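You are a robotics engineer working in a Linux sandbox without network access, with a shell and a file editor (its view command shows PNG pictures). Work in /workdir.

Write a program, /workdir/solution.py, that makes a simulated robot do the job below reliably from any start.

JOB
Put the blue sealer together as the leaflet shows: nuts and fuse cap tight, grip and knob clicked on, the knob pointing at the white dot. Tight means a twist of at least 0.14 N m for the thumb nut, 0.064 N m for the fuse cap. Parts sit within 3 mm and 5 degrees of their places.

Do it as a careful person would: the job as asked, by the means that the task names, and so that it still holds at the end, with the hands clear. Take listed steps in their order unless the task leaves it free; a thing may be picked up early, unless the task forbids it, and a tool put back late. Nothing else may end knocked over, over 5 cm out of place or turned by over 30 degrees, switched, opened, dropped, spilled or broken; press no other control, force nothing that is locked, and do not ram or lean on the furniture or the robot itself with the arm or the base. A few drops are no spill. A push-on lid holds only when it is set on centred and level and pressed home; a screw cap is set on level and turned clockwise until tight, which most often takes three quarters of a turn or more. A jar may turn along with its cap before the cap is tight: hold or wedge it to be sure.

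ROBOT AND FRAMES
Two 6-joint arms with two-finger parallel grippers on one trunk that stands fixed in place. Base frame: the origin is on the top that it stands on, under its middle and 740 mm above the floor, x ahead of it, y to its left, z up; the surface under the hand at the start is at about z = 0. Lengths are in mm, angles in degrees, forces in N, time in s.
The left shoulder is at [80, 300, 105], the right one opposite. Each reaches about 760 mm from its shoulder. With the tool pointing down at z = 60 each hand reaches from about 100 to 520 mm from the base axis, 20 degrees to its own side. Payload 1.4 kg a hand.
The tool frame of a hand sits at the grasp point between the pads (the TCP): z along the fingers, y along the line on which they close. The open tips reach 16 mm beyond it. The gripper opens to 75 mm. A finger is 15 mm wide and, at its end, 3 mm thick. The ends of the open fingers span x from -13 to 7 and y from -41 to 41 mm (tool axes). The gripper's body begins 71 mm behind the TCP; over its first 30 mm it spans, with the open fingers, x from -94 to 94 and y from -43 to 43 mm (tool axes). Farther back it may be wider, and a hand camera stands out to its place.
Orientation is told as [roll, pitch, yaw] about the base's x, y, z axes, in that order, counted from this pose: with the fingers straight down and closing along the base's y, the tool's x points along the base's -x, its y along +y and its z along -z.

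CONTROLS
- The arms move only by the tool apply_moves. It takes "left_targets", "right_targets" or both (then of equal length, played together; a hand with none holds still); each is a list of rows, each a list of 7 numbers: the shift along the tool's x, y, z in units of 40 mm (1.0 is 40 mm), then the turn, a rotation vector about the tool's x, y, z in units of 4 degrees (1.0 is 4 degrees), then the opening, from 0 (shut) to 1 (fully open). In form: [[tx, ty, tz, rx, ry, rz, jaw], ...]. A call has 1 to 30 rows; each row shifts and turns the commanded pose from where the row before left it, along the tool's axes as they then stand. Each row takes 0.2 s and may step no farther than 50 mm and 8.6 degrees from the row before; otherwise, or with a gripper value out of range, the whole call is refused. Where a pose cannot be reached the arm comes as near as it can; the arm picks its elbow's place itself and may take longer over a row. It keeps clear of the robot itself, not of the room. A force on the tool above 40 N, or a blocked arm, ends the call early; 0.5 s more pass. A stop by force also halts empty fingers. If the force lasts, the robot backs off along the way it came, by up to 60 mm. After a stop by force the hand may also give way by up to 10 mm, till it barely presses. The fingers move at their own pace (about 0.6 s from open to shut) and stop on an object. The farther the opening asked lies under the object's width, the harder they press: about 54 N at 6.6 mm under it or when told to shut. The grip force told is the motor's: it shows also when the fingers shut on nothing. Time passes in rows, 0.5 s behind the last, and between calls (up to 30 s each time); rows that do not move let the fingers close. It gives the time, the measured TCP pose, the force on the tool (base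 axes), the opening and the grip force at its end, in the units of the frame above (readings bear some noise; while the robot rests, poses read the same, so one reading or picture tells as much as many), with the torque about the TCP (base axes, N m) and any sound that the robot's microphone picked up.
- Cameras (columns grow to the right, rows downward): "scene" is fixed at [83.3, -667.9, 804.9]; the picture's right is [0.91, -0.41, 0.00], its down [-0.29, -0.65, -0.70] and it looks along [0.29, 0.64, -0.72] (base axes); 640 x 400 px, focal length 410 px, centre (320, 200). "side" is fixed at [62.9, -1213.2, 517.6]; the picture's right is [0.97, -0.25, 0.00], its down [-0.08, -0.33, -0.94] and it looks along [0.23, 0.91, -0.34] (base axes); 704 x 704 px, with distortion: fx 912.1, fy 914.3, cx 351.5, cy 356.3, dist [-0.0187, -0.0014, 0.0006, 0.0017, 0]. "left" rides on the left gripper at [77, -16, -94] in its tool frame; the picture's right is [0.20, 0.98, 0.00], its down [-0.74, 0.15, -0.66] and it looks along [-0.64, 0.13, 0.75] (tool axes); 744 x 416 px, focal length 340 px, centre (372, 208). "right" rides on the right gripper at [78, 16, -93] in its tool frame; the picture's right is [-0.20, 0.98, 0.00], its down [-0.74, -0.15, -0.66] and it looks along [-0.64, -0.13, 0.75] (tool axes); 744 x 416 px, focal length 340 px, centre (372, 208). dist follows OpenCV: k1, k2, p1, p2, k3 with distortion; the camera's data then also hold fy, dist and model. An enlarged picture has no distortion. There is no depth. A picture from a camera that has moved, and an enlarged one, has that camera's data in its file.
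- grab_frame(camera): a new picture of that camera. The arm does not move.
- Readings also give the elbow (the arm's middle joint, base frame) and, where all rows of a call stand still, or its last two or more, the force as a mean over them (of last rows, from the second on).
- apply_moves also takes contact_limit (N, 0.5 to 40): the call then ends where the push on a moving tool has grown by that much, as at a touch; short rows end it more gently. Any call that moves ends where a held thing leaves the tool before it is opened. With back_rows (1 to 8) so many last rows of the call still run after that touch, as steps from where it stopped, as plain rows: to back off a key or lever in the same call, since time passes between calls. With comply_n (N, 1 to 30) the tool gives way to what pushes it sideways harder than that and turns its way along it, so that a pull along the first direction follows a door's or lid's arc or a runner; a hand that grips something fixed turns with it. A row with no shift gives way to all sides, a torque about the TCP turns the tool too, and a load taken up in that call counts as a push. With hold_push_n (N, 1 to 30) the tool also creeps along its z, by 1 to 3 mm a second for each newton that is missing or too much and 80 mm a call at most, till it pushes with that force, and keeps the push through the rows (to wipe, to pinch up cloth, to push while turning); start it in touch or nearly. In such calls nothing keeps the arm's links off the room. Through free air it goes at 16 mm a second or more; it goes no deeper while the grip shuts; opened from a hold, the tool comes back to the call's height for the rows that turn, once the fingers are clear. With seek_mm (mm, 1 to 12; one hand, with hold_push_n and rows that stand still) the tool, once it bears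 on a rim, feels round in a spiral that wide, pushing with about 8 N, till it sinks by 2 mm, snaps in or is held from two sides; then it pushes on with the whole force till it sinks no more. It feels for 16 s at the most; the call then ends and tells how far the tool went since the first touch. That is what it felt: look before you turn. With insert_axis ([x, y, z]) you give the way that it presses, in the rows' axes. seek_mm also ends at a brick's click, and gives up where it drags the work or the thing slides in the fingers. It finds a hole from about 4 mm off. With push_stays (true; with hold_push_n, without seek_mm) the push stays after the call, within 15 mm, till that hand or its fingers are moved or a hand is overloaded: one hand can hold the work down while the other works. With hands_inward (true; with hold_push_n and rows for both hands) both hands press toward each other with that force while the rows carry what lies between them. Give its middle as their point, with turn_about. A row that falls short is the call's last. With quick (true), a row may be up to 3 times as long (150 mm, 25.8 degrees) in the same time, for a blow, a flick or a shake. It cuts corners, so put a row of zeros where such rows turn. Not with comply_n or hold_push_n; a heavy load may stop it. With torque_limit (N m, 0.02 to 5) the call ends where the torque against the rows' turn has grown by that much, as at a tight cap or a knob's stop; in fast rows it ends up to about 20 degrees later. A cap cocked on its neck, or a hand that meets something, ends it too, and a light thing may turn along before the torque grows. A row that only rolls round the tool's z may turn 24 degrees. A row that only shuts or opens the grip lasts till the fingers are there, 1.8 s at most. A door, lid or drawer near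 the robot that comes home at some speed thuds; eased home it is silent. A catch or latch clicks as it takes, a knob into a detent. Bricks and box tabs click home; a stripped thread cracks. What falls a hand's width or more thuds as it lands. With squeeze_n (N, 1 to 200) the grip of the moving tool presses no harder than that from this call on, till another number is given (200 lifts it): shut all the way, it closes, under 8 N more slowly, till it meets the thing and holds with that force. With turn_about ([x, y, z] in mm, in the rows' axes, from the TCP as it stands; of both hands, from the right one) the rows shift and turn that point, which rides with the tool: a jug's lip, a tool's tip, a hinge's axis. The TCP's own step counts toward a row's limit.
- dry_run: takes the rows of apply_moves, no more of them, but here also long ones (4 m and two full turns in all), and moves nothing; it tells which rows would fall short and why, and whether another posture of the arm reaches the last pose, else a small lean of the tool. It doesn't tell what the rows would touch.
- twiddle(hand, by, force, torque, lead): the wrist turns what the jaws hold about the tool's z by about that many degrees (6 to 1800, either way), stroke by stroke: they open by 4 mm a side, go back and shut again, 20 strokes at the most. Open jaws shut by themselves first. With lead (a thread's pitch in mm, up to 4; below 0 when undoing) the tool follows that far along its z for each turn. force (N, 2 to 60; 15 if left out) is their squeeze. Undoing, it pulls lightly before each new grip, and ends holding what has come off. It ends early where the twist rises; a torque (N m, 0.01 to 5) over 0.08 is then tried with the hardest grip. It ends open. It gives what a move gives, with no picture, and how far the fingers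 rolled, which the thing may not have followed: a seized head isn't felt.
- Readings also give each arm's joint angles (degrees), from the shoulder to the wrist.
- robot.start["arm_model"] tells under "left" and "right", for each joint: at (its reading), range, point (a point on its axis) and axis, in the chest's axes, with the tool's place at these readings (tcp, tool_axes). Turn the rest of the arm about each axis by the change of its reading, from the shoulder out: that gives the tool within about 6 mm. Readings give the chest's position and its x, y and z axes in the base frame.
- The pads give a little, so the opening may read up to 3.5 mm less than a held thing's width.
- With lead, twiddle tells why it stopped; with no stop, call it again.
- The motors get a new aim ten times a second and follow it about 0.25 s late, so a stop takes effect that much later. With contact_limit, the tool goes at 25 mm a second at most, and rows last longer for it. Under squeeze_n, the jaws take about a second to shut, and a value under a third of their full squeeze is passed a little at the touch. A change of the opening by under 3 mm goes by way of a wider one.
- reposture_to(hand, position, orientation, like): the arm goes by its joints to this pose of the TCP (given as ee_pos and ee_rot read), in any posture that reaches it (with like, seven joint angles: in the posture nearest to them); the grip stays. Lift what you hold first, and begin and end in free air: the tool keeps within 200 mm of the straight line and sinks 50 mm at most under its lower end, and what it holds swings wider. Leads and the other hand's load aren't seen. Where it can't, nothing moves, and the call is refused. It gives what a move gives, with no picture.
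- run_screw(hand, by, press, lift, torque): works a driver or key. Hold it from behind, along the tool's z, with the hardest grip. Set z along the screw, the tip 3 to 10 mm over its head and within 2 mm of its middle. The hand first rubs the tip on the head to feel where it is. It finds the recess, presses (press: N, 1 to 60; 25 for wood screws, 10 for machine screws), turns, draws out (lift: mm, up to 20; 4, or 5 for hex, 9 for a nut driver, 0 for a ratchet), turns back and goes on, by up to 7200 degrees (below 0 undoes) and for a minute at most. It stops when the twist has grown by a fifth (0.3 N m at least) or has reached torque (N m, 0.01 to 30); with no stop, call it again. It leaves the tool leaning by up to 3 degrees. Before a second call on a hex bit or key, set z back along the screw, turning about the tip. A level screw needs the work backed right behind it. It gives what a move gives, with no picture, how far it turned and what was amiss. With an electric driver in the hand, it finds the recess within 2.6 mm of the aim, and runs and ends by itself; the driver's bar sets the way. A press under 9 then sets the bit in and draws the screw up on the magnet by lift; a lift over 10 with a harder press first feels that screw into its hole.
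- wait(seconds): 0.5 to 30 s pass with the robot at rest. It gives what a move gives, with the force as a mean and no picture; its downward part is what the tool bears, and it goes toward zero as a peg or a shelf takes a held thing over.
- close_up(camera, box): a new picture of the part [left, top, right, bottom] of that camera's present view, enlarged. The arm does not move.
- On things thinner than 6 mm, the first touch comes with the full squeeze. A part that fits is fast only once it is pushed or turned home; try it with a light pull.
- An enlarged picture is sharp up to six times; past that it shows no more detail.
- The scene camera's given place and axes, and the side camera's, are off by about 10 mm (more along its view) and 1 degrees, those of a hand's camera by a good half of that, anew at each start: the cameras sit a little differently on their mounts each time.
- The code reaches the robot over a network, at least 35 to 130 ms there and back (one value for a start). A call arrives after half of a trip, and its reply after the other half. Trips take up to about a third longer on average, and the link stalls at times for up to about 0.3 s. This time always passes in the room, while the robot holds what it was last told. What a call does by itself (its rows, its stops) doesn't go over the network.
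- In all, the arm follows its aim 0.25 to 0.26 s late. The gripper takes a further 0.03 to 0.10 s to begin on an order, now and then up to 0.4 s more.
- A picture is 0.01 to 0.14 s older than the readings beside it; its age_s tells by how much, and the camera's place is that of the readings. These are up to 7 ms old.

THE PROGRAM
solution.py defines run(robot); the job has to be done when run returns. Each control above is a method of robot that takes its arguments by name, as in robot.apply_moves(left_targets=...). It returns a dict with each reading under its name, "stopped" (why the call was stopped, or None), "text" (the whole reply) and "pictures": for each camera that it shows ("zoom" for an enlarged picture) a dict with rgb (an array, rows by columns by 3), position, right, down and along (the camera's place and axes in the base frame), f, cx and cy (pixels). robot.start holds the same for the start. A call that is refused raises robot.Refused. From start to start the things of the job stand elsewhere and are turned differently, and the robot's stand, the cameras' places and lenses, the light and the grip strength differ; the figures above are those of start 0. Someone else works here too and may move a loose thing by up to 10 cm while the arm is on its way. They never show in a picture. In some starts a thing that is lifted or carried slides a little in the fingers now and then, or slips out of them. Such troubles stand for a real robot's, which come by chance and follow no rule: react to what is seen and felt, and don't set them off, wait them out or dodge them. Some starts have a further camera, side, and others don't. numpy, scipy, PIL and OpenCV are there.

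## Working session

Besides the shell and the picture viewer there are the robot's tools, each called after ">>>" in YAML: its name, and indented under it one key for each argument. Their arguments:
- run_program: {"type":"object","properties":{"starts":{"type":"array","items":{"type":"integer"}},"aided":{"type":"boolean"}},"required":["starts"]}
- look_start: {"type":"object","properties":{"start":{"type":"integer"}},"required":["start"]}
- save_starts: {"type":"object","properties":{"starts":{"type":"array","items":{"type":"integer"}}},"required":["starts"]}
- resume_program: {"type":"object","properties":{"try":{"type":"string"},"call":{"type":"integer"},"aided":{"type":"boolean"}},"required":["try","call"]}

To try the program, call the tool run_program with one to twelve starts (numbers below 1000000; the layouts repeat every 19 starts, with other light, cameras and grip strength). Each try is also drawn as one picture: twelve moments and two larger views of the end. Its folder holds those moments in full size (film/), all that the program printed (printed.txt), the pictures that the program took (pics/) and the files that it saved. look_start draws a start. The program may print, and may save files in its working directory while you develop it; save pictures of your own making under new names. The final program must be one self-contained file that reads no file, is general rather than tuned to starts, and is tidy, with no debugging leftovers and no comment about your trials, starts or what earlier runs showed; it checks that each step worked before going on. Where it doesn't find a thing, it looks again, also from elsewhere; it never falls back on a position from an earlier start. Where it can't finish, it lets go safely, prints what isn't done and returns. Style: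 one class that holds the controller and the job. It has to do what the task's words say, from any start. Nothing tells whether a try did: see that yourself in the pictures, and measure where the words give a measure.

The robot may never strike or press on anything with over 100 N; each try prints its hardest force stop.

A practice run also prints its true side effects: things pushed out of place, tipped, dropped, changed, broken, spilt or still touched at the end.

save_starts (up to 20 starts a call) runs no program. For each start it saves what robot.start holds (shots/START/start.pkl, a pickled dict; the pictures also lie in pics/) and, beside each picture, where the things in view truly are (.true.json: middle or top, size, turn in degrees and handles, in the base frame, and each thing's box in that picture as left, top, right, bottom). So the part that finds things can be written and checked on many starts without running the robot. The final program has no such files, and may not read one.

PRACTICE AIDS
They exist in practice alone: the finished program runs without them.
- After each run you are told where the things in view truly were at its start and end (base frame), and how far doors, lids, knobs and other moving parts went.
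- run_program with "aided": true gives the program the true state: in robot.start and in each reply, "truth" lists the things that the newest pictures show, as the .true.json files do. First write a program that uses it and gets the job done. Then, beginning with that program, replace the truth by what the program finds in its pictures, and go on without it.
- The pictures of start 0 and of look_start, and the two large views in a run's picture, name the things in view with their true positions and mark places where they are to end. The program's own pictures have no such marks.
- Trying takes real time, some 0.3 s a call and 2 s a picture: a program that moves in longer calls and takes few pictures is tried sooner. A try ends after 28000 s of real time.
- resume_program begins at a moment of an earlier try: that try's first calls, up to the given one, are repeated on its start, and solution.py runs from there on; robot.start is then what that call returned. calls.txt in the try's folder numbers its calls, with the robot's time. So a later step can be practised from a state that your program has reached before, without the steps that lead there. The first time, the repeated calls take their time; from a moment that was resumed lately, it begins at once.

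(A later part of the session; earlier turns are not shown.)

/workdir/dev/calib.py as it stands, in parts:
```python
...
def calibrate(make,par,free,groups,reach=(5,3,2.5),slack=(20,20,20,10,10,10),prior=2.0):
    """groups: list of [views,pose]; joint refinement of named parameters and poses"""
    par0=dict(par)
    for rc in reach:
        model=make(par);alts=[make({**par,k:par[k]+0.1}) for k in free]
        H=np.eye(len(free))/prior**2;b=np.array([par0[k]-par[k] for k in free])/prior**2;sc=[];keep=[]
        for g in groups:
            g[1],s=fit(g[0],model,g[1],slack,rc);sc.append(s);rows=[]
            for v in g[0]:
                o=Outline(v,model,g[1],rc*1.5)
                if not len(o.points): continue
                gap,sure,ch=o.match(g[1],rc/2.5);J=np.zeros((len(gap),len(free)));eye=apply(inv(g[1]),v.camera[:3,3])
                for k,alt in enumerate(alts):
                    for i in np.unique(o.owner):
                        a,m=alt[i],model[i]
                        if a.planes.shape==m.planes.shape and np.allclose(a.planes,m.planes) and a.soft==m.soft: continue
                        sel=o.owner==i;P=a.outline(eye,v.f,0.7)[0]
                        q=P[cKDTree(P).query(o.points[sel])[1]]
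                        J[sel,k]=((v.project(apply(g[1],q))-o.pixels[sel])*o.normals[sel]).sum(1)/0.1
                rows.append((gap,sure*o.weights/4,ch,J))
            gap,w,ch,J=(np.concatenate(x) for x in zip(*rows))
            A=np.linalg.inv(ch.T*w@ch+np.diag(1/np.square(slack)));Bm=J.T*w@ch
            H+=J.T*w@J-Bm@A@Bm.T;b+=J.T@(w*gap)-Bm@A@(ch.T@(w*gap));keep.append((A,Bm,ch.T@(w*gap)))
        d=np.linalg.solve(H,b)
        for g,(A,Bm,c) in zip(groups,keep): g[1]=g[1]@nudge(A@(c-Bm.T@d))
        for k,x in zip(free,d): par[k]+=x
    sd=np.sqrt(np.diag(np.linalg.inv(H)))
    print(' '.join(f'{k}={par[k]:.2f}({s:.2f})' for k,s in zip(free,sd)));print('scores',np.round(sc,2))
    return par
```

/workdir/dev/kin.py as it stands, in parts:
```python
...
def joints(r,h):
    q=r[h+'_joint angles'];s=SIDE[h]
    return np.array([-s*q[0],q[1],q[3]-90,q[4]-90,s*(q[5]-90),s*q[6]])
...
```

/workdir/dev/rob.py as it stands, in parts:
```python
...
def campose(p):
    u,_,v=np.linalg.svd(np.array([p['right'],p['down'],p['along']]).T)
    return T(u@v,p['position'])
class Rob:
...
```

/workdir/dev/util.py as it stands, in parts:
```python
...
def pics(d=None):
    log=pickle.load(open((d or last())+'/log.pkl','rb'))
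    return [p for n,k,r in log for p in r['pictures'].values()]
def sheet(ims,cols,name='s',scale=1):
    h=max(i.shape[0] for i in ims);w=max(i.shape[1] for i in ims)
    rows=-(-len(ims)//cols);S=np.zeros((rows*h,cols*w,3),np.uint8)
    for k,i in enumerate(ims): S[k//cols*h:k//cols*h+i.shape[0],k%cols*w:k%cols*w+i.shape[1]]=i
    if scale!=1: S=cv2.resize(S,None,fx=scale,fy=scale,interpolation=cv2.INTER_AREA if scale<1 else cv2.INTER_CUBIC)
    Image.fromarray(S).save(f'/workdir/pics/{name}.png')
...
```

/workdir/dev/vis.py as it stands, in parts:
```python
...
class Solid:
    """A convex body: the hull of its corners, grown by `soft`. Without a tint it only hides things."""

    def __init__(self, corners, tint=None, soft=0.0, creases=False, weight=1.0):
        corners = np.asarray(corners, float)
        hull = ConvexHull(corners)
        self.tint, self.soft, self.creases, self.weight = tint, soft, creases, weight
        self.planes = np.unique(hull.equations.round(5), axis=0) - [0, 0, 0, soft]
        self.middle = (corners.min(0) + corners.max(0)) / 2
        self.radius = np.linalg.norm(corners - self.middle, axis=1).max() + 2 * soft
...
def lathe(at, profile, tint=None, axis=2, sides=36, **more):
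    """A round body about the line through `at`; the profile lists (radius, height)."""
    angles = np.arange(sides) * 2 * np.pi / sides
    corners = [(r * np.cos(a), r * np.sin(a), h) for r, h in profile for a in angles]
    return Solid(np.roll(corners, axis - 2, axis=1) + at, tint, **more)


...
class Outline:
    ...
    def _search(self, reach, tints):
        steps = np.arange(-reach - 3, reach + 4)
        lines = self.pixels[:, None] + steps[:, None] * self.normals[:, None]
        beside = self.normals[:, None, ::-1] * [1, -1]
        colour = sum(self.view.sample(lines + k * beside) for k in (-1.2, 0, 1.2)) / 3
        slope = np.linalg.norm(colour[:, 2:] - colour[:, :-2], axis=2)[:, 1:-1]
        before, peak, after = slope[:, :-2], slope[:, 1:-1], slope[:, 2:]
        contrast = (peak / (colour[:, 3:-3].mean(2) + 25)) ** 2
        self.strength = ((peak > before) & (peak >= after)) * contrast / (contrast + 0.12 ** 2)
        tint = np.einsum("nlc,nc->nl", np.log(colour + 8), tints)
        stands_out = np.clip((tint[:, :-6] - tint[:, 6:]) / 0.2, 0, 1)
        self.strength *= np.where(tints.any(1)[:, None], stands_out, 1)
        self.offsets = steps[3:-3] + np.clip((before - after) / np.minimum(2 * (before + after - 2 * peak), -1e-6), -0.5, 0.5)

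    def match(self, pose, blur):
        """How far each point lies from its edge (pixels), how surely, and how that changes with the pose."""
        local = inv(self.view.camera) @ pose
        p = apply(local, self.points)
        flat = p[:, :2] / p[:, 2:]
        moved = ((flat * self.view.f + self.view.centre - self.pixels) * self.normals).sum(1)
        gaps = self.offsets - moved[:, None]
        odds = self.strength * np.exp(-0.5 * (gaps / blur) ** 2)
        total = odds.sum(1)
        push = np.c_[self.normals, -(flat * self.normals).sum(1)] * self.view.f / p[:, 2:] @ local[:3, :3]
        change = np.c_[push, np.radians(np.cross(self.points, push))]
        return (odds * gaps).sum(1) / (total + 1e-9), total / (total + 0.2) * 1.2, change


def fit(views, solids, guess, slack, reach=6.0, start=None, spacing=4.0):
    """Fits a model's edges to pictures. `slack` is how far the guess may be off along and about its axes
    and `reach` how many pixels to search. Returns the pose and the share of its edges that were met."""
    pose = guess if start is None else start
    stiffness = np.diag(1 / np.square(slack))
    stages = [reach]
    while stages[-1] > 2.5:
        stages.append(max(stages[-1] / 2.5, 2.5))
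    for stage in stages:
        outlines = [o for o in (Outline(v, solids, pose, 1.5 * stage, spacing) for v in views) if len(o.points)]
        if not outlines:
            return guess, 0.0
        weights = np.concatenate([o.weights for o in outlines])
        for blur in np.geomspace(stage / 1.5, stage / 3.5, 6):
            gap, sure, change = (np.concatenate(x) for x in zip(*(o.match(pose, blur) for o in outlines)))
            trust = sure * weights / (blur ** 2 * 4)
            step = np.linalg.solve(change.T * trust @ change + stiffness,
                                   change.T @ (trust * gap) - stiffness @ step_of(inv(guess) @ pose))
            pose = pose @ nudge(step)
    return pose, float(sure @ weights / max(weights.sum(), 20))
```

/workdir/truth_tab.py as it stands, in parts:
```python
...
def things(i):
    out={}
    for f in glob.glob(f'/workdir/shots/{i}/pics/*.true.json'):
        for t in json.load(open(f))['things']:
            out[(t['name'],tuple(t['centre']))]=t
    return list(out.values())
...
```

View /workdir/pics/s.png

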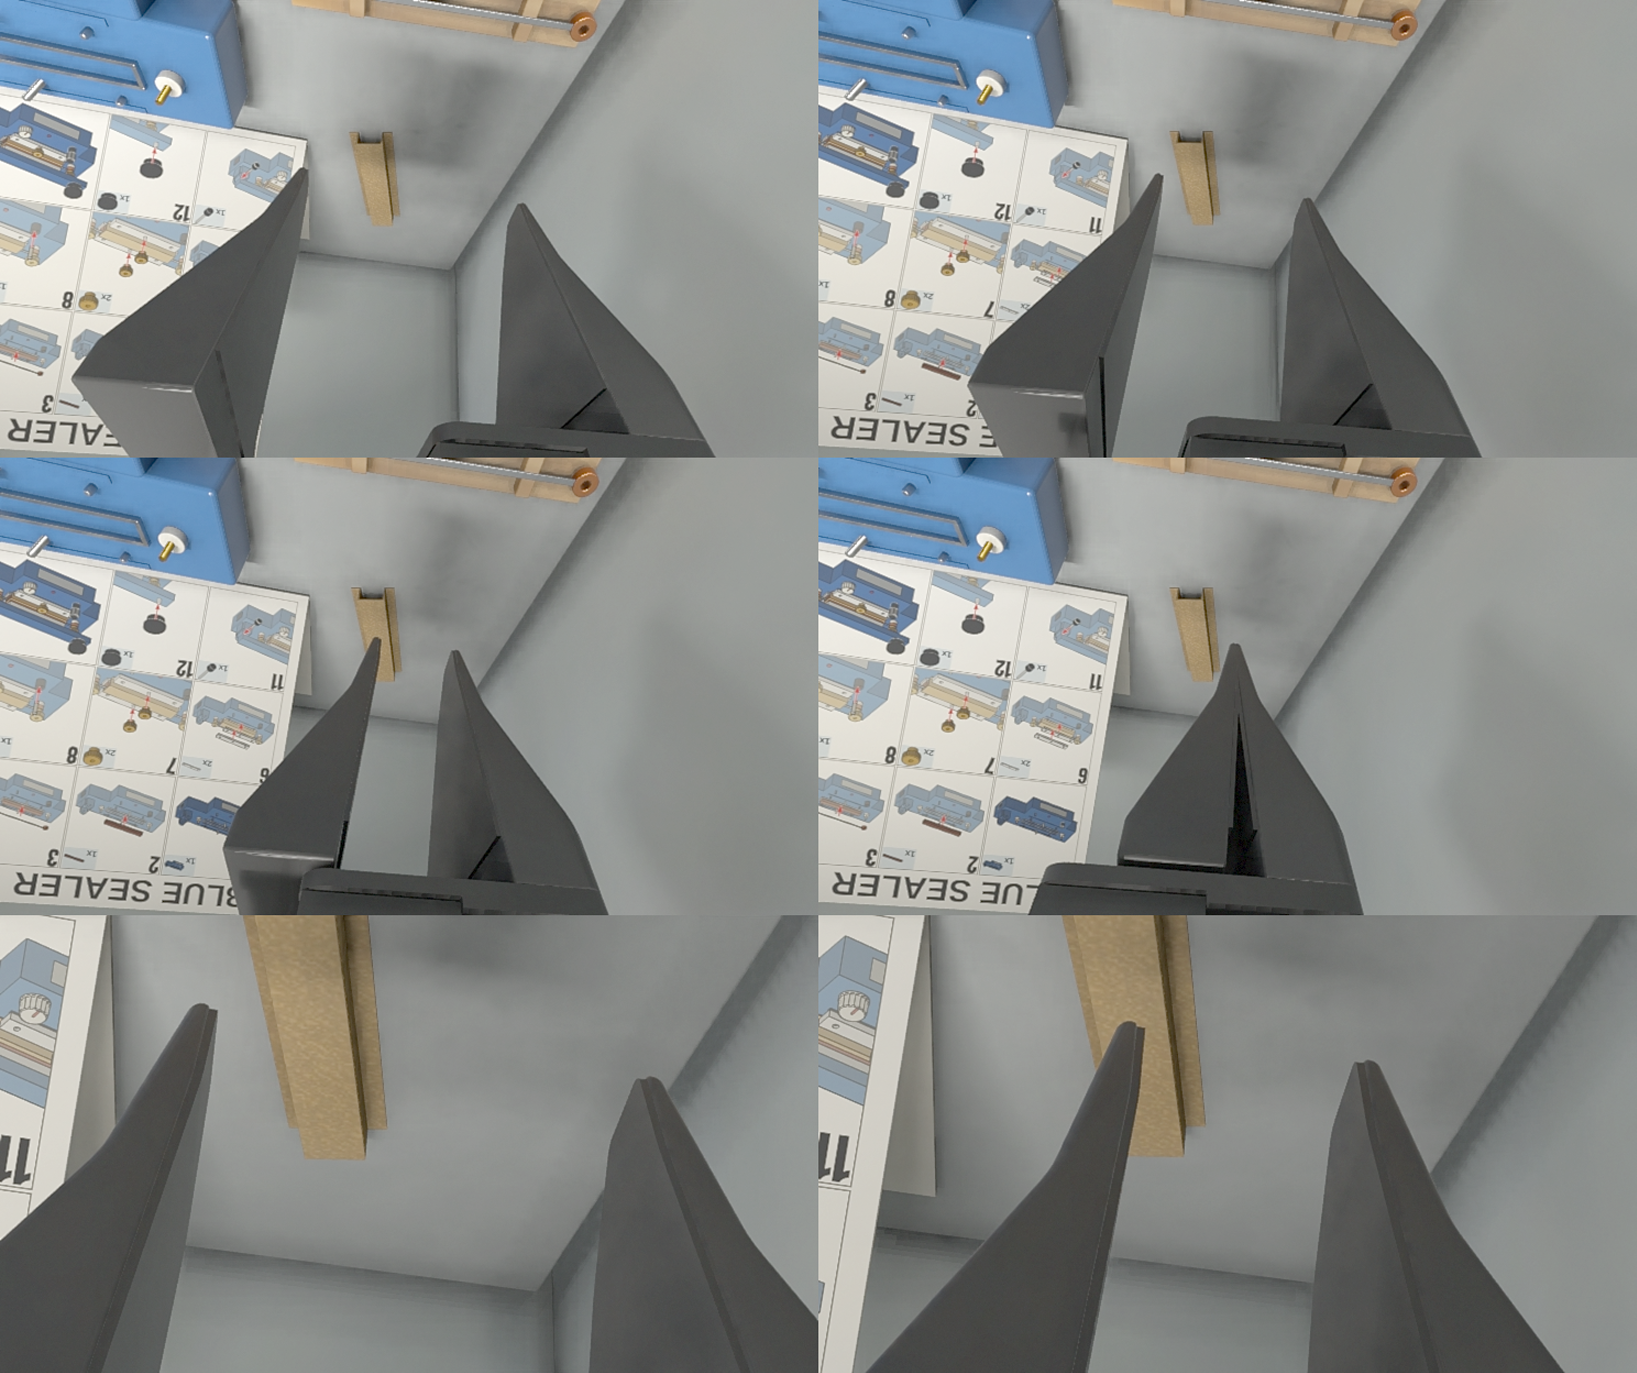

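View /workdir/pics/s2.png

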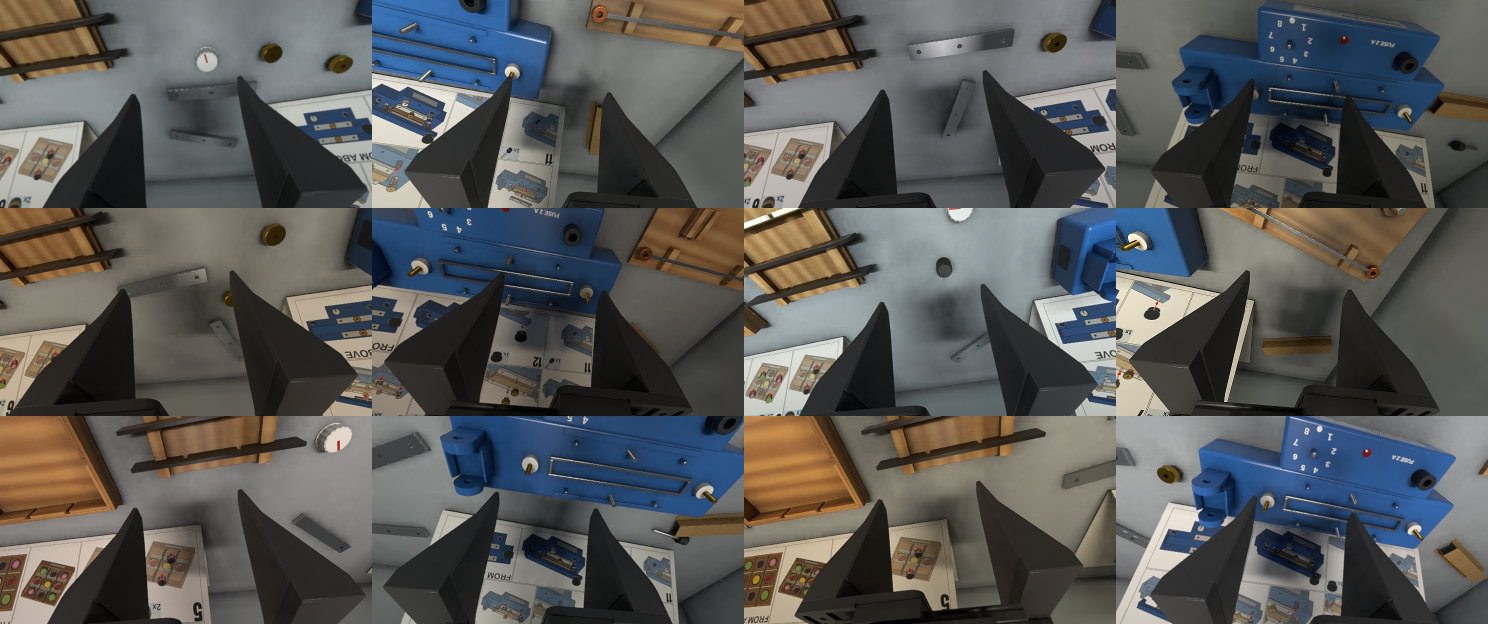

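```bash
mkdir -p /workdir/src && cd /workdir/src && cat > a_geometry.py <<'EOF'
"""Puts the blue sealer together with two arms.

Every thing is modelled as a few convex bodies whose edges are fitted to the hand cameras' pictures.
The fingers calibrate the cameras' mounts and the sealer's base calibrates the arms. Each part is then
found, picked, measured in the hand, set in its place and checked, in the order of the leaflet.
Lengths are in mm and angles in degrees; a pose is a 4 x 4 matrix.
"""
import itertools
from types import SimpleNamespace

import cv2
import numpy as np
from scipy.optimize import least_squares
from scipy.spatial import ConvexHull
from scipy.spatial.transform import Rotation

# ---------------------------------------------------------------- geometry

X, Y, Z = range(3)
SAME = np.eye(4)
DOWN = np.diag([-1.0, 1, -1, 1])


def shift(x=0.0, y=0.0, z=0.0):
    offset = np.stack(np.broadcast_arrays(x, y, z), -1)
    pose = np.tile(SAME, offset.shape[:-1] + (1, 1))
    pose[..., :3, 3] = offset
    return pose


def turn(axis, degrees):
    angle = np.radians(degrees)
    pose = np.tile(SAME, angle.shape + (1, 1))
    a, b = (axis + 1) % 3, (axis + 2) % 3
    pose[..., a, a] = pose[..., b, b] = np.cos(angle)
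    pose[..., a, b], pose[..., b, a] = -np.sin(angle), np.sin(angle)
    return pose


def nudge(step):
    """The motion given by a shift and a rotation vector."""
    step = np.asarray(step, float)
    pose = shift(*step.T[:3])
    pose[..., :3, :3] = Rotation.from_rotvec(step[..., 3:], degrees=True).as_matrix()
    return pose


def step_between(one, other):
    """The shift and rotation vector, in the axes of one pose, that lead to the other."""
    pose = inverse(one) @ other
    return np.concatenate([pose[..., :3, 3], Rotation.from_matrix(pose[..., :3, :3]).as_rotvec(degrees=True)], -1)


def inverse(pose):
    return np.linalg.inv(pose)


def apply(pose, points):
    return np.asarray(points, float) @ np.swapaxes(pose[..., :3, :3], -1, -2) + pose[..., None, :3, 3]


def place_of(pose):
    return pose[..., :3, 3]


def yaw_of(pose):
    return np.degrees(np.arctan2(pose[..., 1, 0], pose[..., 0, 0]))


def length(vector):
    return np.linalg.norm(vector, axis=-1)


def unit(vector):
    return vector / np.maximum(length(vector), 1e-9)[..., None]


def grid(*values):
    """All combinations of the given values, one to a row."""
    return np.stack(np.meshgrid(*values, indexing="ij"), -1).reshape(-1, len(values)).astype(float)


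# ---------------------------------------------------------------- the arms

SIDES = {"left": 1, "right": -1}
OTHER = {"left": "right", "right": "left"}
LOWEST = np.array([-148, -88, -74, -178, -88, -118.0])
HIGHEST = np.array([148, 118, 85, -2, 88, 118.0])
LINKS = ((Y, (20, 0, 0)), (Y, (0, 0, 264)), (Y, (245, 0, 60)), (X, (0, 0, -74)), (Z, (0, 0, 0)))
FLANGE = shift(-44, 0, -166.3) @ DOWN


def links(hand, joints):
    """The poses of an arm's links, from the shoulder to the tool."""
    poses = [shift(60, 300 * SIDES[hand], 105) @ turn(Z, joints[..., 0])]
    for i, (axis, offset) in enumerate(LINKS, 1):
        poses.append(poses[-1] @ shift(*offset) @ turn(axis, joints[..., i]))
    return poses + [poses[-1] @ FLANGE]


def tool_at(hand, joints):
    return links(hand, joints)[-1]


def joints_for(hand, tool):
    """The joint angles that bring the tool to a pose; not numbers where it is out of reach."""
    wrist = shift(-60, -300 * SIDES[hand], -105) @ tool @ inverse(FLANGE)
    x, y, z = np.moveaxis(place_of(wrist), -1, 0)
    swing = np.degrees(np.arctan2(y, x))
    axes = turn(Z, -swing) @ wrist
    pitch = np.arctan2(axes[..., 0, 2], axes[..., 2, 2])
    out, up = np.hypot(x, y) - 20 + 74 * np.sin(pitch), z + 74 * np.cos(pitch)
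    span, upper, fore = np.hypot(out, up), 264, np.hypot(245, 60)
    with np.errstate(invalid="ignore"):
        shoulder = np.arctan2(out, up) - np.arccos((upper ** 2 + span ** 2 - fore ** 2) / (2 * upper * span))
        elbow = np.arccos((span ** 2 - upper ** 2 - fore ** 2) / (2 * upper * fore)) - np.arctan2(245, 60)
    lean, roll = -np.arcsin(np.clip(axes[..., 1, 2], -1, 1)), np.arctan2(axes[..., 1, 0], axes[..., 1, 1])
    return np.degrees(np.stack([np.radians(swing), shoulder, elbow, pitch - shoulder - elbow, lean, roll], -1))


def read_joints(reply, hand):
    """The joint angles, worked out from the tool's pose, which is told more finely than they are."""
    roll, pitch, yaw = reply[hand + "_ee_rot"]
    return joints_for(hand, shift(*reply[hand + "_ee_pos"]) @ turn(Z, yaw) @ turn(Y, pitch) @ turn(X, roll) @ DOWN)


def beads(start, end, radius, count):
    return np.c_[np.linspace(start, end, count), np.full(count, radius)]


# Balls (x, y, z, radius) that fill the links, by the link's number, and a finger, from its pad outward.
LINK_BALLS = {
    1: beads((0, 0, 40), (0, 0, 264), 42, 6),
    2: beads((0, 0, 60), (245, 0, 60), 40, 7),
    3: beads((50, 0, -74), (72, 0, -74), 42, 2),
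    6: np.r_[beads((-44, 0, -170), (-44, 0, -105), 35, 3), beads((-10, 0, -120), (55, 0, -103), 12, 4),
             beads((6, -32, -76), (6, 32, -76), 15, 4), beads((-82, -32, -82), (-82, 32, -82), 19, 4)],
}
CAMERA_BALL = (80, -16, -98, 20)
FINGER_BALLS = np.r_[beads((3.5, 1.3, 13.3), (-5, 1.3, 13.3), 1.4, 4), beads((3.5, 1.8, 7), (-6, 1.8, 7), 2, 3),
                     beads((3, 2.5, -1), (-8, 2.5, -1), 2.8, 3), beads((2, 3.5, -12), (-12, 3.5, -12), 4, 3),
                     beads((1, 6, -26), (-24, 6, -26), 7, 3), beads((0, 9, -43), (-42, 7, -43), 9, 4),
                     beads((-2, 12, -60), (-88, 6, -62), 12, 5)]


def arm_balls(hand, joints, opening, load=()):
    """The middles and radii of the balls that fill an arm, its fingers and, last, what they hold."""
    poses = links(hand, joints)
    fingers = [(FINGER_BALLS + [0, opening / 2, 0, 0]) * [1, side, 1, 1] for side in (1, -1)]
    camera = np.multiply([CAMERA_BALL], [1, SIDES[hand], 1, 1])
    groups = list(LINK_BALLS.items()) + [(6, np.vstack([camera, *fingers, np.reshape(load, (-1, 4))]))]
    middles = np.concatenate([apply(poses[link], balls[:, :3]) for link, balls in groups], -2)
    return middles, np.concatenate([balls[:, 3] for _, balls in groups])

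EOF
cat > b_vision.py <<'EOF'

# ---------------------------------------------------------------- bodies and pictures

# What makes a material stand out from what lies round it: weights on the logarithms of red, green and blue.
TINTS = {"blue": (-1, 0, 1), "unblue": (1, 0, -1), "brass": (0.5, 0.5, -1), "red": (1, -0.5, -0.5),
         "black": (-0.4, -0.4, -0.2), "white": (0.6, 0.4, 0), "any": (0, 0, 0)}


def solid(corners, tint=None, soft=0.0, creases=False, weight=1.0):
    """A convex body: the hull of its corners, grown by `soft`. Without a tint it only hides things."""
    corners = np.asarray(corners, float)
    hull = ConvexHull(corners)
    face, gone = np.nonzero(hull.neighbors > np.arange(len(hull.neighbors))[:, None])
    one, other = hull.equations[face, :3], hull.equations[hull.neighbors[face, gone], :3]
    a, b = (corners[hull.simplices[face, (gone + k) % 3]] for k in (1, 2))
    cuts = (length(b - a) // 8 + 1).astype(int) * ((one * other).sum(1) < 0.99999)
    edge = np.repeat(np.arange(len(cuts)), cuts)
    pieces = (b - a)[edge] / cuts[edge, None]
    starts = a[edge] + pieces * (np.arange(len(edge)) - (np.cumsum(cuts) - cuts)[edge])[:, None]
    low, high = corners.min(0) - soft, corners.max(0) + soft
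    return SimpleNamespace(tint=tint, soft=soft, creases=creases, weight=weight, middle=(low + high) / 2,
                           half=(high - low) / 2, planes=np.unique(hull.equations.round(5), axis=0) - [0, 0, 0, soft],
                           starts=starts, pieces=pieces, one=one[edge], other=other[edge])


def box(x, y, z, tint=None, soft=0.0, **more):
    return solid(grid(*[(min(span) + soft, max(span) - soft) for span in (x, y, z)]), tint, soft, **more)


def lathe(at, profile, tint=None, axis=Z, **more):
    """A round body about the line through `at`; the profile lists (radius, height)."""
    corners = [(r * np.cos(a), r * np.sin(a), h) for r, h in profile for a in np.arange(36) * np.pi / 18]
    return solid(np.roll(corners, axis - Z, axis=1) + at, tint, **more)


def rod(at, radius, low, high, tint=None, bevel=0.0, **more):
    return lathe(at, [(radius, low), (radius, high - bevel), (radius - bevel, high)], tint, **more)


def disc(at, radius, tint="any", **more):
    """A round mark, or the mouth of a hole."""
    return rod(at, radius, -0.02, 0.02, tint, **more)


def edges_of(body, eye, focal, spacing):
    """Points about `spacing` pixels apart on the edges seen from `eye`, their normals, and which are on the rim."""
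    rays = body.starts - eye
    first, second = (body.one * rays).sum(1) < 0, (body.other * rays).sum(1) < 0
    rim = first != second
    keep = np.flatnonzero(rim | first & second & ((body.one * body.other).sum(1) < 0.5) & body.creases)
    across = np.cross(body.pieces[keep], unit(rays[keep]))
    pixels = length(across) * focal / length(rays[keep])
    total = np.r_[0, np.cumsum(pixels)]
    marks = np.arange(spacing / 2, total[-1], spacing)
    i = np.searchsorted(total, marks) - 1
    edge = keep[i]
    normals = unit(across[i])
    normals *= np.sign((normals * (body.one + body.other)[edge]).sum(1))[:, None]
    points = body.starts[edge] + body.pieces[edge] * ((marks - total[i]) / pixels[i])[:, None]
    return points + body.soft * normals * rim[edge, None], normals, rim[edge]


def hidden_by(body, eye, points, margin=0.0):
    far = length(points - eye)
    rays = (points - eye) / far[:, None]
    middle = body.middle - eye
    hit = middle @ middle - (rays @ middle) ** 2 < (length(body.half) + 2 * margin) ** 2
    if hit.any():
        slope = rays[hit] @ body.planes[:, :3].T
        cut = (margin - body.planes[:, :3] @ eye - body.planes[:, 3]) / np.where(abs(slope) < 1e-9, 1e-9, slope)
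        enter, leave = np.where(slope <= -1e-9, cut, 0).max(1), np.where(slope > -1e-9, cut, np.inf).min(1)
        hit[hit] = (enter < leave) & (enter < far[hit] - 0.4)
    return hit


def make_view(picture, camera, blockers=()):
    """A picture with its camera's pose and the things (bodies, pose, margin) that may block the sight."""
    rgb = np.asarray(picture["rgb"], np.float32)
    return SimpleNamespace(rgb=rgb, focal=picture["f"], centre=np.array([picture["cx"], picture["cy"]]) - 0.5,
                           size=np.array(rgb.shape[1::-1]), camera=camera, blockers=list(blockers))


def project(view, points):
    local = apply(inverse(view.camera), points)
    return local[..., :2] / np.maximum(local[..., 2:], 1e-3) * view.focal + view.centre


def in_sight(view, points):
    pixels = project(view, points)
    seen = ((pixels > 3) & (pixels < view.size - 4)).all(1)
    for bodies, pose, margin in view.blockers:
        back = inverse(pose)
        eye, local = place_of(back @ view.camera), apply(back, points)
        for body in bodies:
            seen[seen] = ~hidden_by(body, eye, local[seen], margin)
    return seen


def sample(image, pixels):
    pixels = np.asarray(pixels, np.float32)
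    return cv2.remap(image, pixels[..., 0], pixels[..., 1], cv2.INTER_LINEAR, borderMode=cv2.BORDER_REPLICATE)


def outline(view, bodies, pose, spacing=4.0):
    """The edges of a model that a view should show."""
    eye = place_of(inverse(pose) @ view.camera)
    found = {i: edges_of(body, eye, view.focal, spacing) for i, body in enumerate(bodies) if body.tint}
    owner = np.concatenate([np.full(len(edges[0]), i) for i, edges in found.items()])
    points, normals, rim = (np.concatenate(x) for x in zip(*found.values()))
    seen = in_sight(view, apply(pose, points))
    for i, body in enumerate(bodies):
        test = seen & (owner != i)
        seen[test] = ~hidden_by(body, eye, points[test])
    owner, points = owner[seen], points[seen]
    return SimpleNamespace(view=view, owner=owner, points=points, pixels=project(view, apply(pose, points)),
                           normals=unit(normals[seen] @ (inverse(view.camera) @ pose)[:2, :3].T),
                           weights=np.array([body.weight for body in bodies])[owner],
                           tints=np.array([TINTS[body.tint or "any"] for body in bodies])[owner] * rim[seen, None])


def trace(edges, reach):
    """Adds to an outline the edges that its picture shows across it, up to `reach` pixels away."""
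    steps = np.arange(-reach - 3, reach + 4)
    lines = edges.pixels[:, None] + steps[:, None] * edges.normals[:, None]
    beside = edges.normals[:, None, ::-1] * [1, -1]
    colour = sum(sample(edges.view.rgb, lines + k * beside) for k in (-1.2, 0, 1.2)) / 3
    slope = length(colour[:, 3:-1] - colour[:, 1:-3])
    before, peak, after = slope[:, :-2], slope[:, 1:-1], slope[:, 2:]
    contrast = (peak / (colour[:, 3:-3].mean(2) + 25)) ** 2
    tint = np.einsum("nlc,nc->nl", np.log(colour + 8), edges.tints)
    stands_out = np.where(edges.tints.any(1)[:, None], np.clip((tint[:, :-6] - tint[:, 6:]) / 0.2, 0, 1), 1)
    edges.strength = ((peak > before) & (peak >= after)) * stands_out * contrast / (contrast + 0.12 ** 2)
    edges.offsets = steps[3:-3] + np.clip((before - after) / np.minimum(2 * (before + after - 2 * peak), -1e-6), -0.5, 0.5)
    return edges


def match(edges, pose, blur):
    """How far each point lies from its edge (pixels), how surely, and how that changes with the pose."""
    local = inverse(edges.view.camera) @ pose
    points = apply(local, edges.points)
    flat = points[:, :2] / points[:, 2:]
    gaps = edges.offsets - ((flat * edges.view.focal + edges.view.centre - edges.pixels) * edges.normals).sum(1)[:, None]
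    odds = edges.strength * np.exp(-0.5 * (gaps / blur) ** 2)
    total = odds.sum(1)
    push = np.c_[edges.normals, -(flat * edges.normals).sum(1)] * edges.view.focal / points[:, 2:] @ local[:3, :3]
    return (odds * gaps).sum(1) / (total + 1e-9), 1.2 * total / (total + 0.2), np.c_[push, np.radians(np.cross(edges.points, push))]


def fit(views, bodies, guess, slack, reach=6.0, start=None):
    """Fits a model's edges to pictures. `slack` is how far the guess may be off along and about its axes
    and `reach` how many pixels to search. Gives the pose and the share of its edges that were met."""
    pose = guess if start is None else start
    stiffness = np.diag(1 / np.square(slack))
    for stage in np.geomspace(reach, 2.5, 2 + int(np.log2(reach / 2.5))):
        outlines = [outline(view, bodies, pose) for view in views]
        outlines = [trace(edges, int(1.5 * stage + 1)) for edges in outlines if len(edges.points)]
        if not outlines:
            return guess, 0.0
        weights = np.concatenate([edges.weights for edges in outlines])
        for blur in np.geomspace(stage / 1.5, stage / 3, 6):
            gap, sure, change = (np.concatenate(x) for x in zip(*(match(edges, pose, blur) for edges in outlines)))
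            trust = sure * weights / (2 * blur) ** 2
            pull = change.T @ (trust * gap) - stiffness @ step_between(guess, pose)
            pose = pose @ nudge(np.linalg.solve(change.T * trust @ change + stiffness, pull))
    return pose, float(sure @ weights / max(weights.sum(), 20))


def edge_field(logs, tint, blur):
    """Which way a tint falls off at each pixel, as complex numbers up to 1; without a tint, with doubled angles."""
    level = cv2.GaussianBlur(logs @ np.float32(tint if any(tint) else (0.4, 0.4, 0.2)), (0, 0), blur)
    fall = -(cv2.Sobel(level, -1, 1, 0) + 1j * cv2.Sobel(level, -1, 0, 1)) * (blur + 0.5) / 8
    fall = fall / np.hypot(abs(fall), 0.08 if any(tint) else 0.04)
    return fall if any(tint) else fall ** 2


def search(views, bodies, pose, steps, blur):
    """Of the poses that the steps lead to, the one whose edges the pictures bear out best."""
    poses, scores = pose @ nudge(steps), np.zeros(len(steps))
    for view in views:
        edges, logs = outline(view, bodies, pose, 2 + 2 * blur), np.log(view.rgb + 8)
        for tint in np.unique(edges.tints, axis=0):
            some = (edges.tints == tint).all(1)
            field = np.pad(edge_field(logs, tint, blur), 1)
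            u, v = np.moveaxis(np.clip(project(view, apply(poses, edges.points[some])) + 1.5, 0, view.size + 1).astype(int), -1, 0)
            normals = (edges.normals[some] @ [1, -1j]) ** (1 if any(tint) else 2)
            scores += (field[v, u] * normals).real @ edges.weights[some]
    return poses[scores.argmax()]

EOF
cat > /workdir/dev/build.py <<'EOF'
import glob,sys
src=''.join(open(f).read() for f in sorted(glob.glob('/workdir/src/[a-y]_*.py')))
open('/workdir/dev/lib.py','w').write(src)
if len(sys.argv)>1:
    open('/workdir/solution.py','w').write(src if sys.argv[1]=='final' else src+'\n\n'+open(sys.argv[1]).read())
EOF
cd /workdir/dev; rm base8.pkl; python build.py
cat > u.py <<'EOF'
import glob,pickle,sys,time,json
import numpy as np,cv2
from PIL import Image
from lib import *
from util import last,run as rundir,pics,sheet
np.set_printoptions(precision=2,suppress=True,linewidth=170)
def campose(p):
    u,_,v=np.linalg.svd(np.array([p['right'],p['down'],p['along']]).T)
    M=shift(*p['position']);M[:3,:3]=u@v;return M
def overlay(view,items,scale=1,gamma=0.7):
    im=(255*(view.rgb/255)**gamma).astype(np.uint8)
    if scale!=1: im=cv2.resize(im,None,fx=scale,fy=scale,interpolation=cv2.INTER_CUBIC)
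    for bodies,pose in items:
        o=outline(view,bodies,pose)
        if not len(o.points): continue
        g,s,_=match(trace(o,3),pose,0.8)
        for p,w in zip(o.pixels,s):
            q=((p+.5)*scale-.5).round().astype(int)
            im[q[1]:q[1]+2,q[0]:q[0]+2]=(0,255,0) if w>.5 else (255,0,0)
    return im
def start(i): return pickle.load(open(f'/workdir/shots/{i}/start.pkl','rb'))
from scipy.spatial import cKDTree
def calibrate(make,par,free,groups,reach=(5,3,2.5),slack=(20,20,20,10,10,10),prior=2.0,show=True):
    """groups: list of [views,pose,guess]; make(par,key) with key=view.key (same within group unless split)"""
    par0=dict(par)
    for rc in reach:
        cache={}
        def models(key):
            if key not in cache: cache[key]=[make(par,key)]+[make({**par,k:par[k]+0.1},key) for k in free]
            return cache[key]
        H=np.eye(len(free))/prior**2;b=np.array([par0[k]-par[k] for k in free])/prior**2;sc=[];keep=[]
        for g in groups:
            rows=[]
            for v in g[0]:
                model,*alts=models(getattr(v,'key',None))
                o=outline(v,model,g[1])
                if not len(o.points): continue
                gap,sure,ch=match(trace(o,int(rc*1.5+1)),g[1],rc/2.5);J=np.zeros((len(gap),len(free)));eye=place_of(inverse(g[1])@v.camera)
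                for k,alt in enumerate(alts):
                    for i in np.unique(o.owner):
                        a,m=alt[i],model[i]
                        if a.planes.shape==m.planes.shape and np.allclose(a.planes,m.planes) and a.soft==m.soft: continue
                        sel=o.owner==i;P=edges_of(a,eye,v.focal,0.7)[0]
                        q=P[cKDTree(P).query(o.points[sel])[1]]
                        J[sel,k]=((project(v,apply(g[1],q))-o.pixels[sel])*o.normals[sel]).sum(1)/0.1
                rows.append((gap,sure*o.weights/4,ch,J,sure))
            gap,w,ch,J,su=(np.concatenate(x) for x in zip(*rows));sc.append(su.mean())
            K=np.diag(1/np.square(slack));A=np.linalg.inv(ch.T*w@ch+K);Bm=J.T*w@ch;c=ch.T@(w*gap)-K@step_between(g[2],g[1])
            H+=J.T*w@J-Bm@A@Bm.T;b+=J.T@(w*gap)-Bm@A@c;keep.append((A,Bm,c))
        d=np.linalg.solve(H,b)
        for g,(A,Bm,c) in zip(groups,keep): g[1]=g[1]@nudge(A@(c-Bm.T@d))
        for k,x in zip(free,d): par[k]+=x
    sd=np.sqrt(np.diag(np.linalg.inv(H)))
    if show: print(' '.join(f'{k}={par[k]:.2f}({s:.2f})' for k,s in zip(free,sd)));print('scores',np.round(sc,2))
    return par
EOF
cat > cal_finger.py <<'EOF'
from u import *
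def make(p,o):
    out=[]
    for s in (1,-1):
        knee=[(p['kx'],p['ky'],p['kz']),(p['kx2'],p['kt'],p['kz']),(p['kf'],p['ky'],p['kz']),(p['kf'],p['kt']-1,p['kz'])]
        tip=[(p['tx'],0,p['tz']),(p['tf'],0,p['tz']),(p['tx2'],p['tt'],p['tz2']),(p['tf'],p['tt'],p['tz2'])]
        root=[(p['rx'],p['ry'],p['rz']),(p['rx'],p['rt'],p['rz']),(p['rf'],p['ry'],p['rz']),(p['rf'],12,p['rz'])]
        top=[(9,1.5,-56),(9,22,-56),(9,22,-72),(9,1.5,-72),(-95,1.5,-72),(-95,12,-72),(-95,1.5,-60)]
        f=lambda c:(np.array(c)+[0,o/2,0])*[1,s,1]
        out+=[solid(f(tip+knee),'black',weight=2),solid(f(knee+root),'black'),solid(f(top))]
    return out+[box((-95,24),(-44,44),(-90,-67))]
par=dict(kx=5.5,ky=.3,kz=-14,kx2=6,kt=6.7,kf=-17,tx=4.5,tf=-6,tz=14.5,tx2=5,tt=2,tz2=13.5,rx=9,ry=1,rz=-54,rt=20,rf=-60)
G=[]
def grp(ps,h,rs):
    vs=[]
    for p,r in zip(ps,rs):
        v=make_view(p,inverse(tool_at(h,read_joints(r,h)))@campose(p));v.key=round(r[h+'_grip_width']);vs.append(v)
    m=make(par,75)
    x=search(vs[:1],m,SAME,grid(*[np.arange(-7.5,8,1.5)]*3,[0],[0],[0]),2.5)
    x,s=fit(vs[:1],m,SAME,(3,3,3,.5,.5,.5),10,x)
    G.append([vs,x,SAME])
P=[p for p in pics(rundir(7)[0]) if p['tag']=='finger']
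grp(P[:9],'right',[p['r'] for p in P[:9]]);grp(P[9:],'left',[p['r'] for p in P[9:]])
for i in range(19):
    s=start(i)
    for h in SIDES: grp([s['pictures'][h]],h,[s])
calibrate(make,par,list(par),G,(12,10,8,6,5,4,4,3,3,3,2.5,2.5),slack=(2.5,2.5,2.5,.4,.4,.4),prior=3)
S=np.array([step_between(SAME,g[1]) for g in G]);print(S[:12]);print(S.mean(0),S.std(0))
sheet([overlay(v,[(make(par,v.key),g[1])]) for g,k in ((G[1],0),(G[1],4),(G[1],6),(G[0],8),(G[8],0),(G[9],0)) for v in [g[0][k]]],2,'s')
EOF
time python cal_finger.py
```

```text
kx=7.26(0.10) ky=-0.15(0.02) kz=-8.85(0.10) kx2=6.00(0.07) kt=6.02(0.04) kf=-22.74(0.12) tx=5.25(0.08) tf=-5.89(0.09) tz=13.45(0.10) tx2=6.80(0.09) tt=2.53(0.03) tz2=11.64(0.13) rx=8.05(0.12) ry=3.26(0.12) rz=-52.65(0.17) rt=21.42(0.09) rf=-63.70(0.48)
scores [0.53 0.46 0.8  0.78 0.8  0.8  0.77 0.8  0.76 0.79 0.77 0.75 0.78 0.8  0.8  0.81 0.79 0.79 0.78 0.8  0.81 0.81 0.77 0.79 0.78 0.8  0.79 0.8  0.78 0.8  0.78 0.79 0.77
 0.81 0.77 0.8  0.79 0.8  0.77 0.79]
[[-4.36 -0.39  1.11 -0.19  0.45 -0.46]
 [-0.78  2.34  1.27  0.22 -0.16 -0.34]
 [-9.99  1.19  1.66 -0.25 -0.35  0.24]
 [ 4.3   0.46 -6.18 -0.24 -0.23  0.08]
 [-0.9   2.36  1.32  0.13 -0.37 -0.23]
 [-4.87 -0.69  1.13 -0.07  0.07 -0.15]
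 [-0.75  0.85  1.05 -0.24  0.11 -0.15]
 [ 3.42  2.84  0.31  0.39  0.45 -0.54]
 [-5.39 -0.64  3.34 -0.42  0.25 -0.14]
 [ 0.07 -3.15  3.18 -0.54  0.27  0.3 ]
 [-0.62 -2.07  5.13 -0.15  0.25 -0.28]
 [13.86 -4.7  -2.69 -0.21  0.21  0.58]]
[-0.19 -0.63  1.6  -0.03  0.13 -0.05] [5.19 3.05 5.19 0.3  0.27 0.25]
real	0m39.529s
user	0m31.452s
sys	0m6.454s
```

View /workdir/pics/s.png

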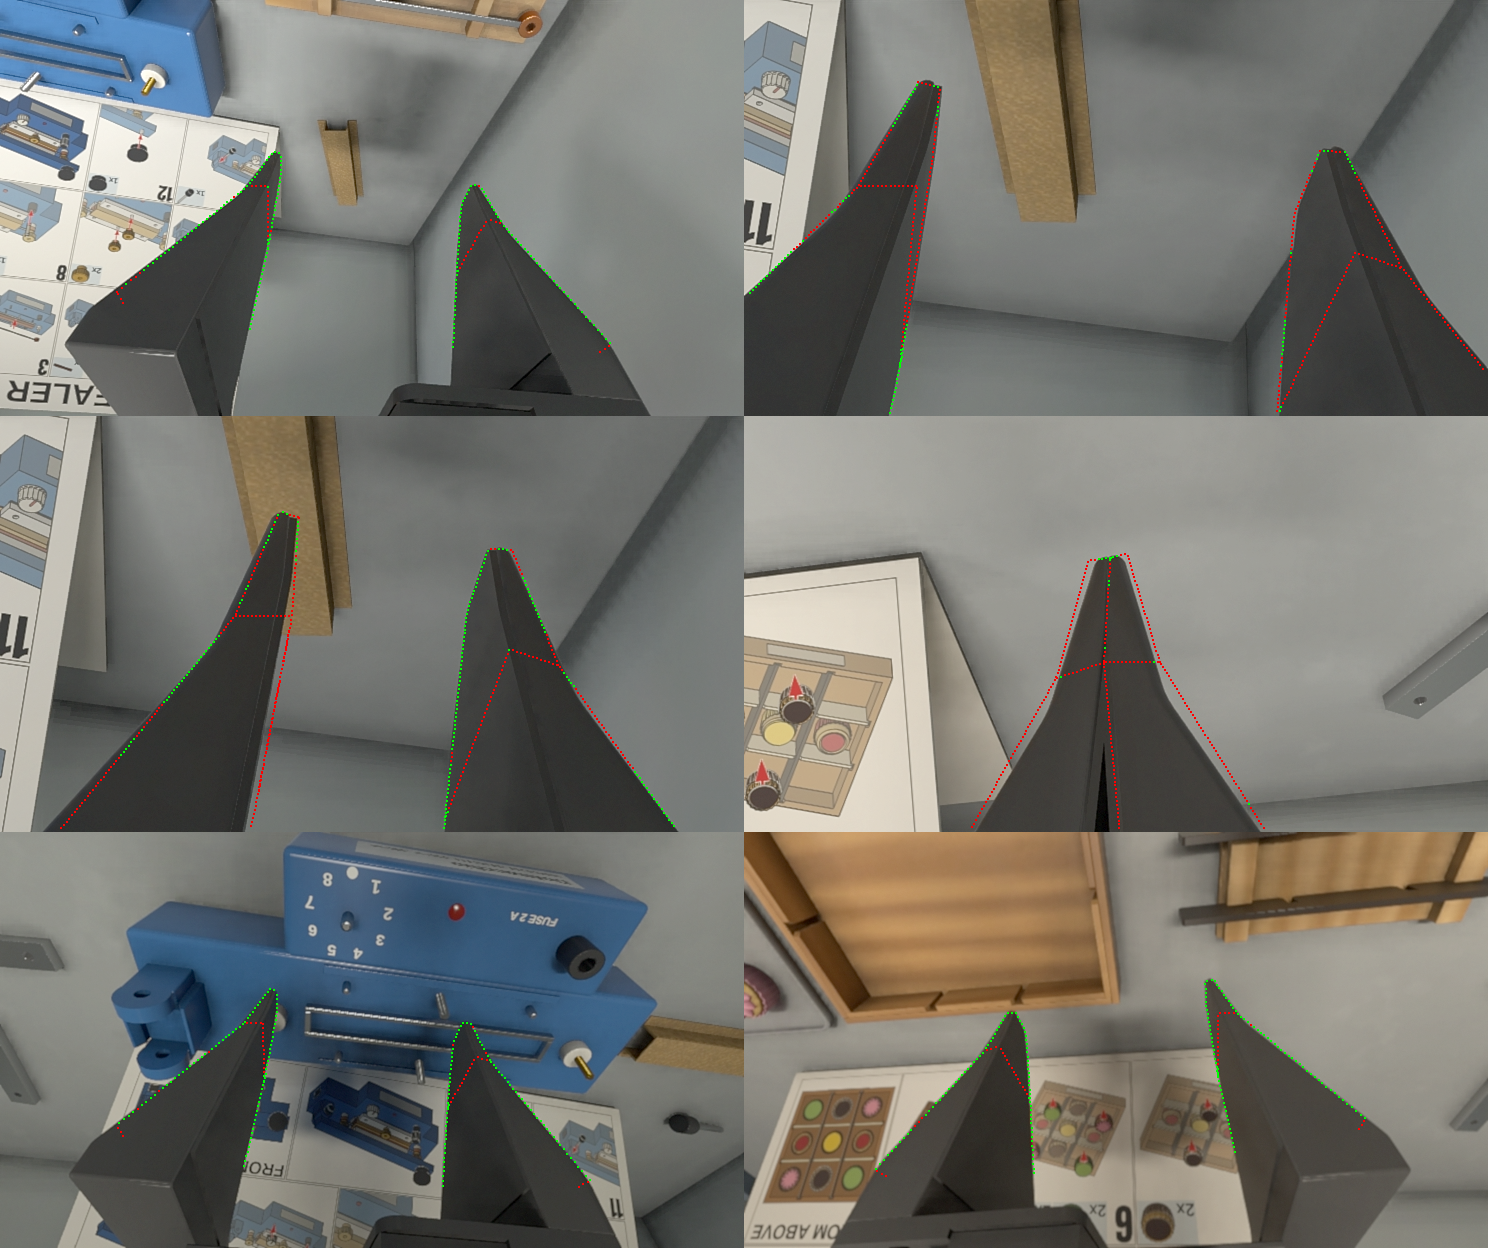

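```bash
cd /workdir/dev; sed -i "s/^    out=\[\]$/    out=[];o=o or p['o0']/; s/par=dict(kx=5.5/par=dict(o0=-2.6,kx=5.5/; s/tz=14.5,tx2=5,tt=2,tz2=13.5/tz=15.5,tx2=5,tt=2,tz2=14.5/; s/np.arange(-7.5,8,1.5)/np.arange(-15,15.1,1.5)/; s/(3,3,3,.5,.5,.5)/(5,5,5,.4,.4,.4)/; s/slack=(2.5,2.5,2.5,.4,.4,.4)/slack=(4,4,4,.35,.35,.35)/; s/(12,10,8,6,5,4,4,3,3,3,2.5,2.5)/(12,10,8,8,6,6,5,5,4,4,4,3,3,3,3,2.5,2.5,2.5)/" cal_finger.py; time python cal_finger.py
```

```text
o0=-2.64(0.04) kx=6.04(0.11) ky=0.38(0.02) kz=-6.90(0.09) kx2=4.33(0.07) kt=7.04(0.03) kf=-24.04(0.10) tx=5.08(0.08) tf=-5.79(0.09) tz=13.47(0.10) tx2=6.02(0.08) tt=2.77(0.03) tz2=13.10(0.12) rx=6.27(0.10) ry=3.68(0.00) rz=-52.37(0.16) rt=23.12(0.08) rf=-65.27(0.21)
scores [0.6  0.54 0.8  0.78 0.8  0.8  0.77 0.81 0.77 0.79 0.78 0.74 0.79 0.8  0.8  0.8  0.79 0.79 0.79 0.8  0.81 0.82 0.77 0.81 0.77 0.8  0.79 0.8  0.78 0.8  0.78 0.79 0.77
 0.82 0.78 0.8  0.79 0.8  0.77 0.81]
[[ -4.4   -0.61   0.99  -0.73   0.65  -0.65]
 [ -0.94   2.36   1.3    0.27   0.07  -0.51]
 [-10.06   1.3    1.52  -0.12  -0.33   0.13]
 [  4.44   0.33  -6.27  -0.4   -0.23   0.17]
 [ -0.76   2.53   1.26   0.31  -0.32  -0.28]
 [ -4.87  -0.83   1.02  -0.22   0.07  -0.06]
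 [ -0.65   1.     1.    -0.06   0.11  -0.17]
 [  3.54   2.77   0.17   0.29   0.39  -0.42]
 [ -5.41  -0.5    3.2   -0.23   0.16  -0.16]
 [  0.14  -3.31   3.04  -0.7    0.19   0.39]
 [ -0.57  -1.94   5.12  -0.01   0.21  -0.31]
 [ 14.16  -4.87  -2.8   -0.41   0.07   0.63]]
[-0.12 -0.64  1.53 -0.05  0.09 -0.04] [5.28 3.07 5.27 0.32 0.24 0.26]
real	1m1.551s
user	0m56.970s
sys	0m4.134s
```

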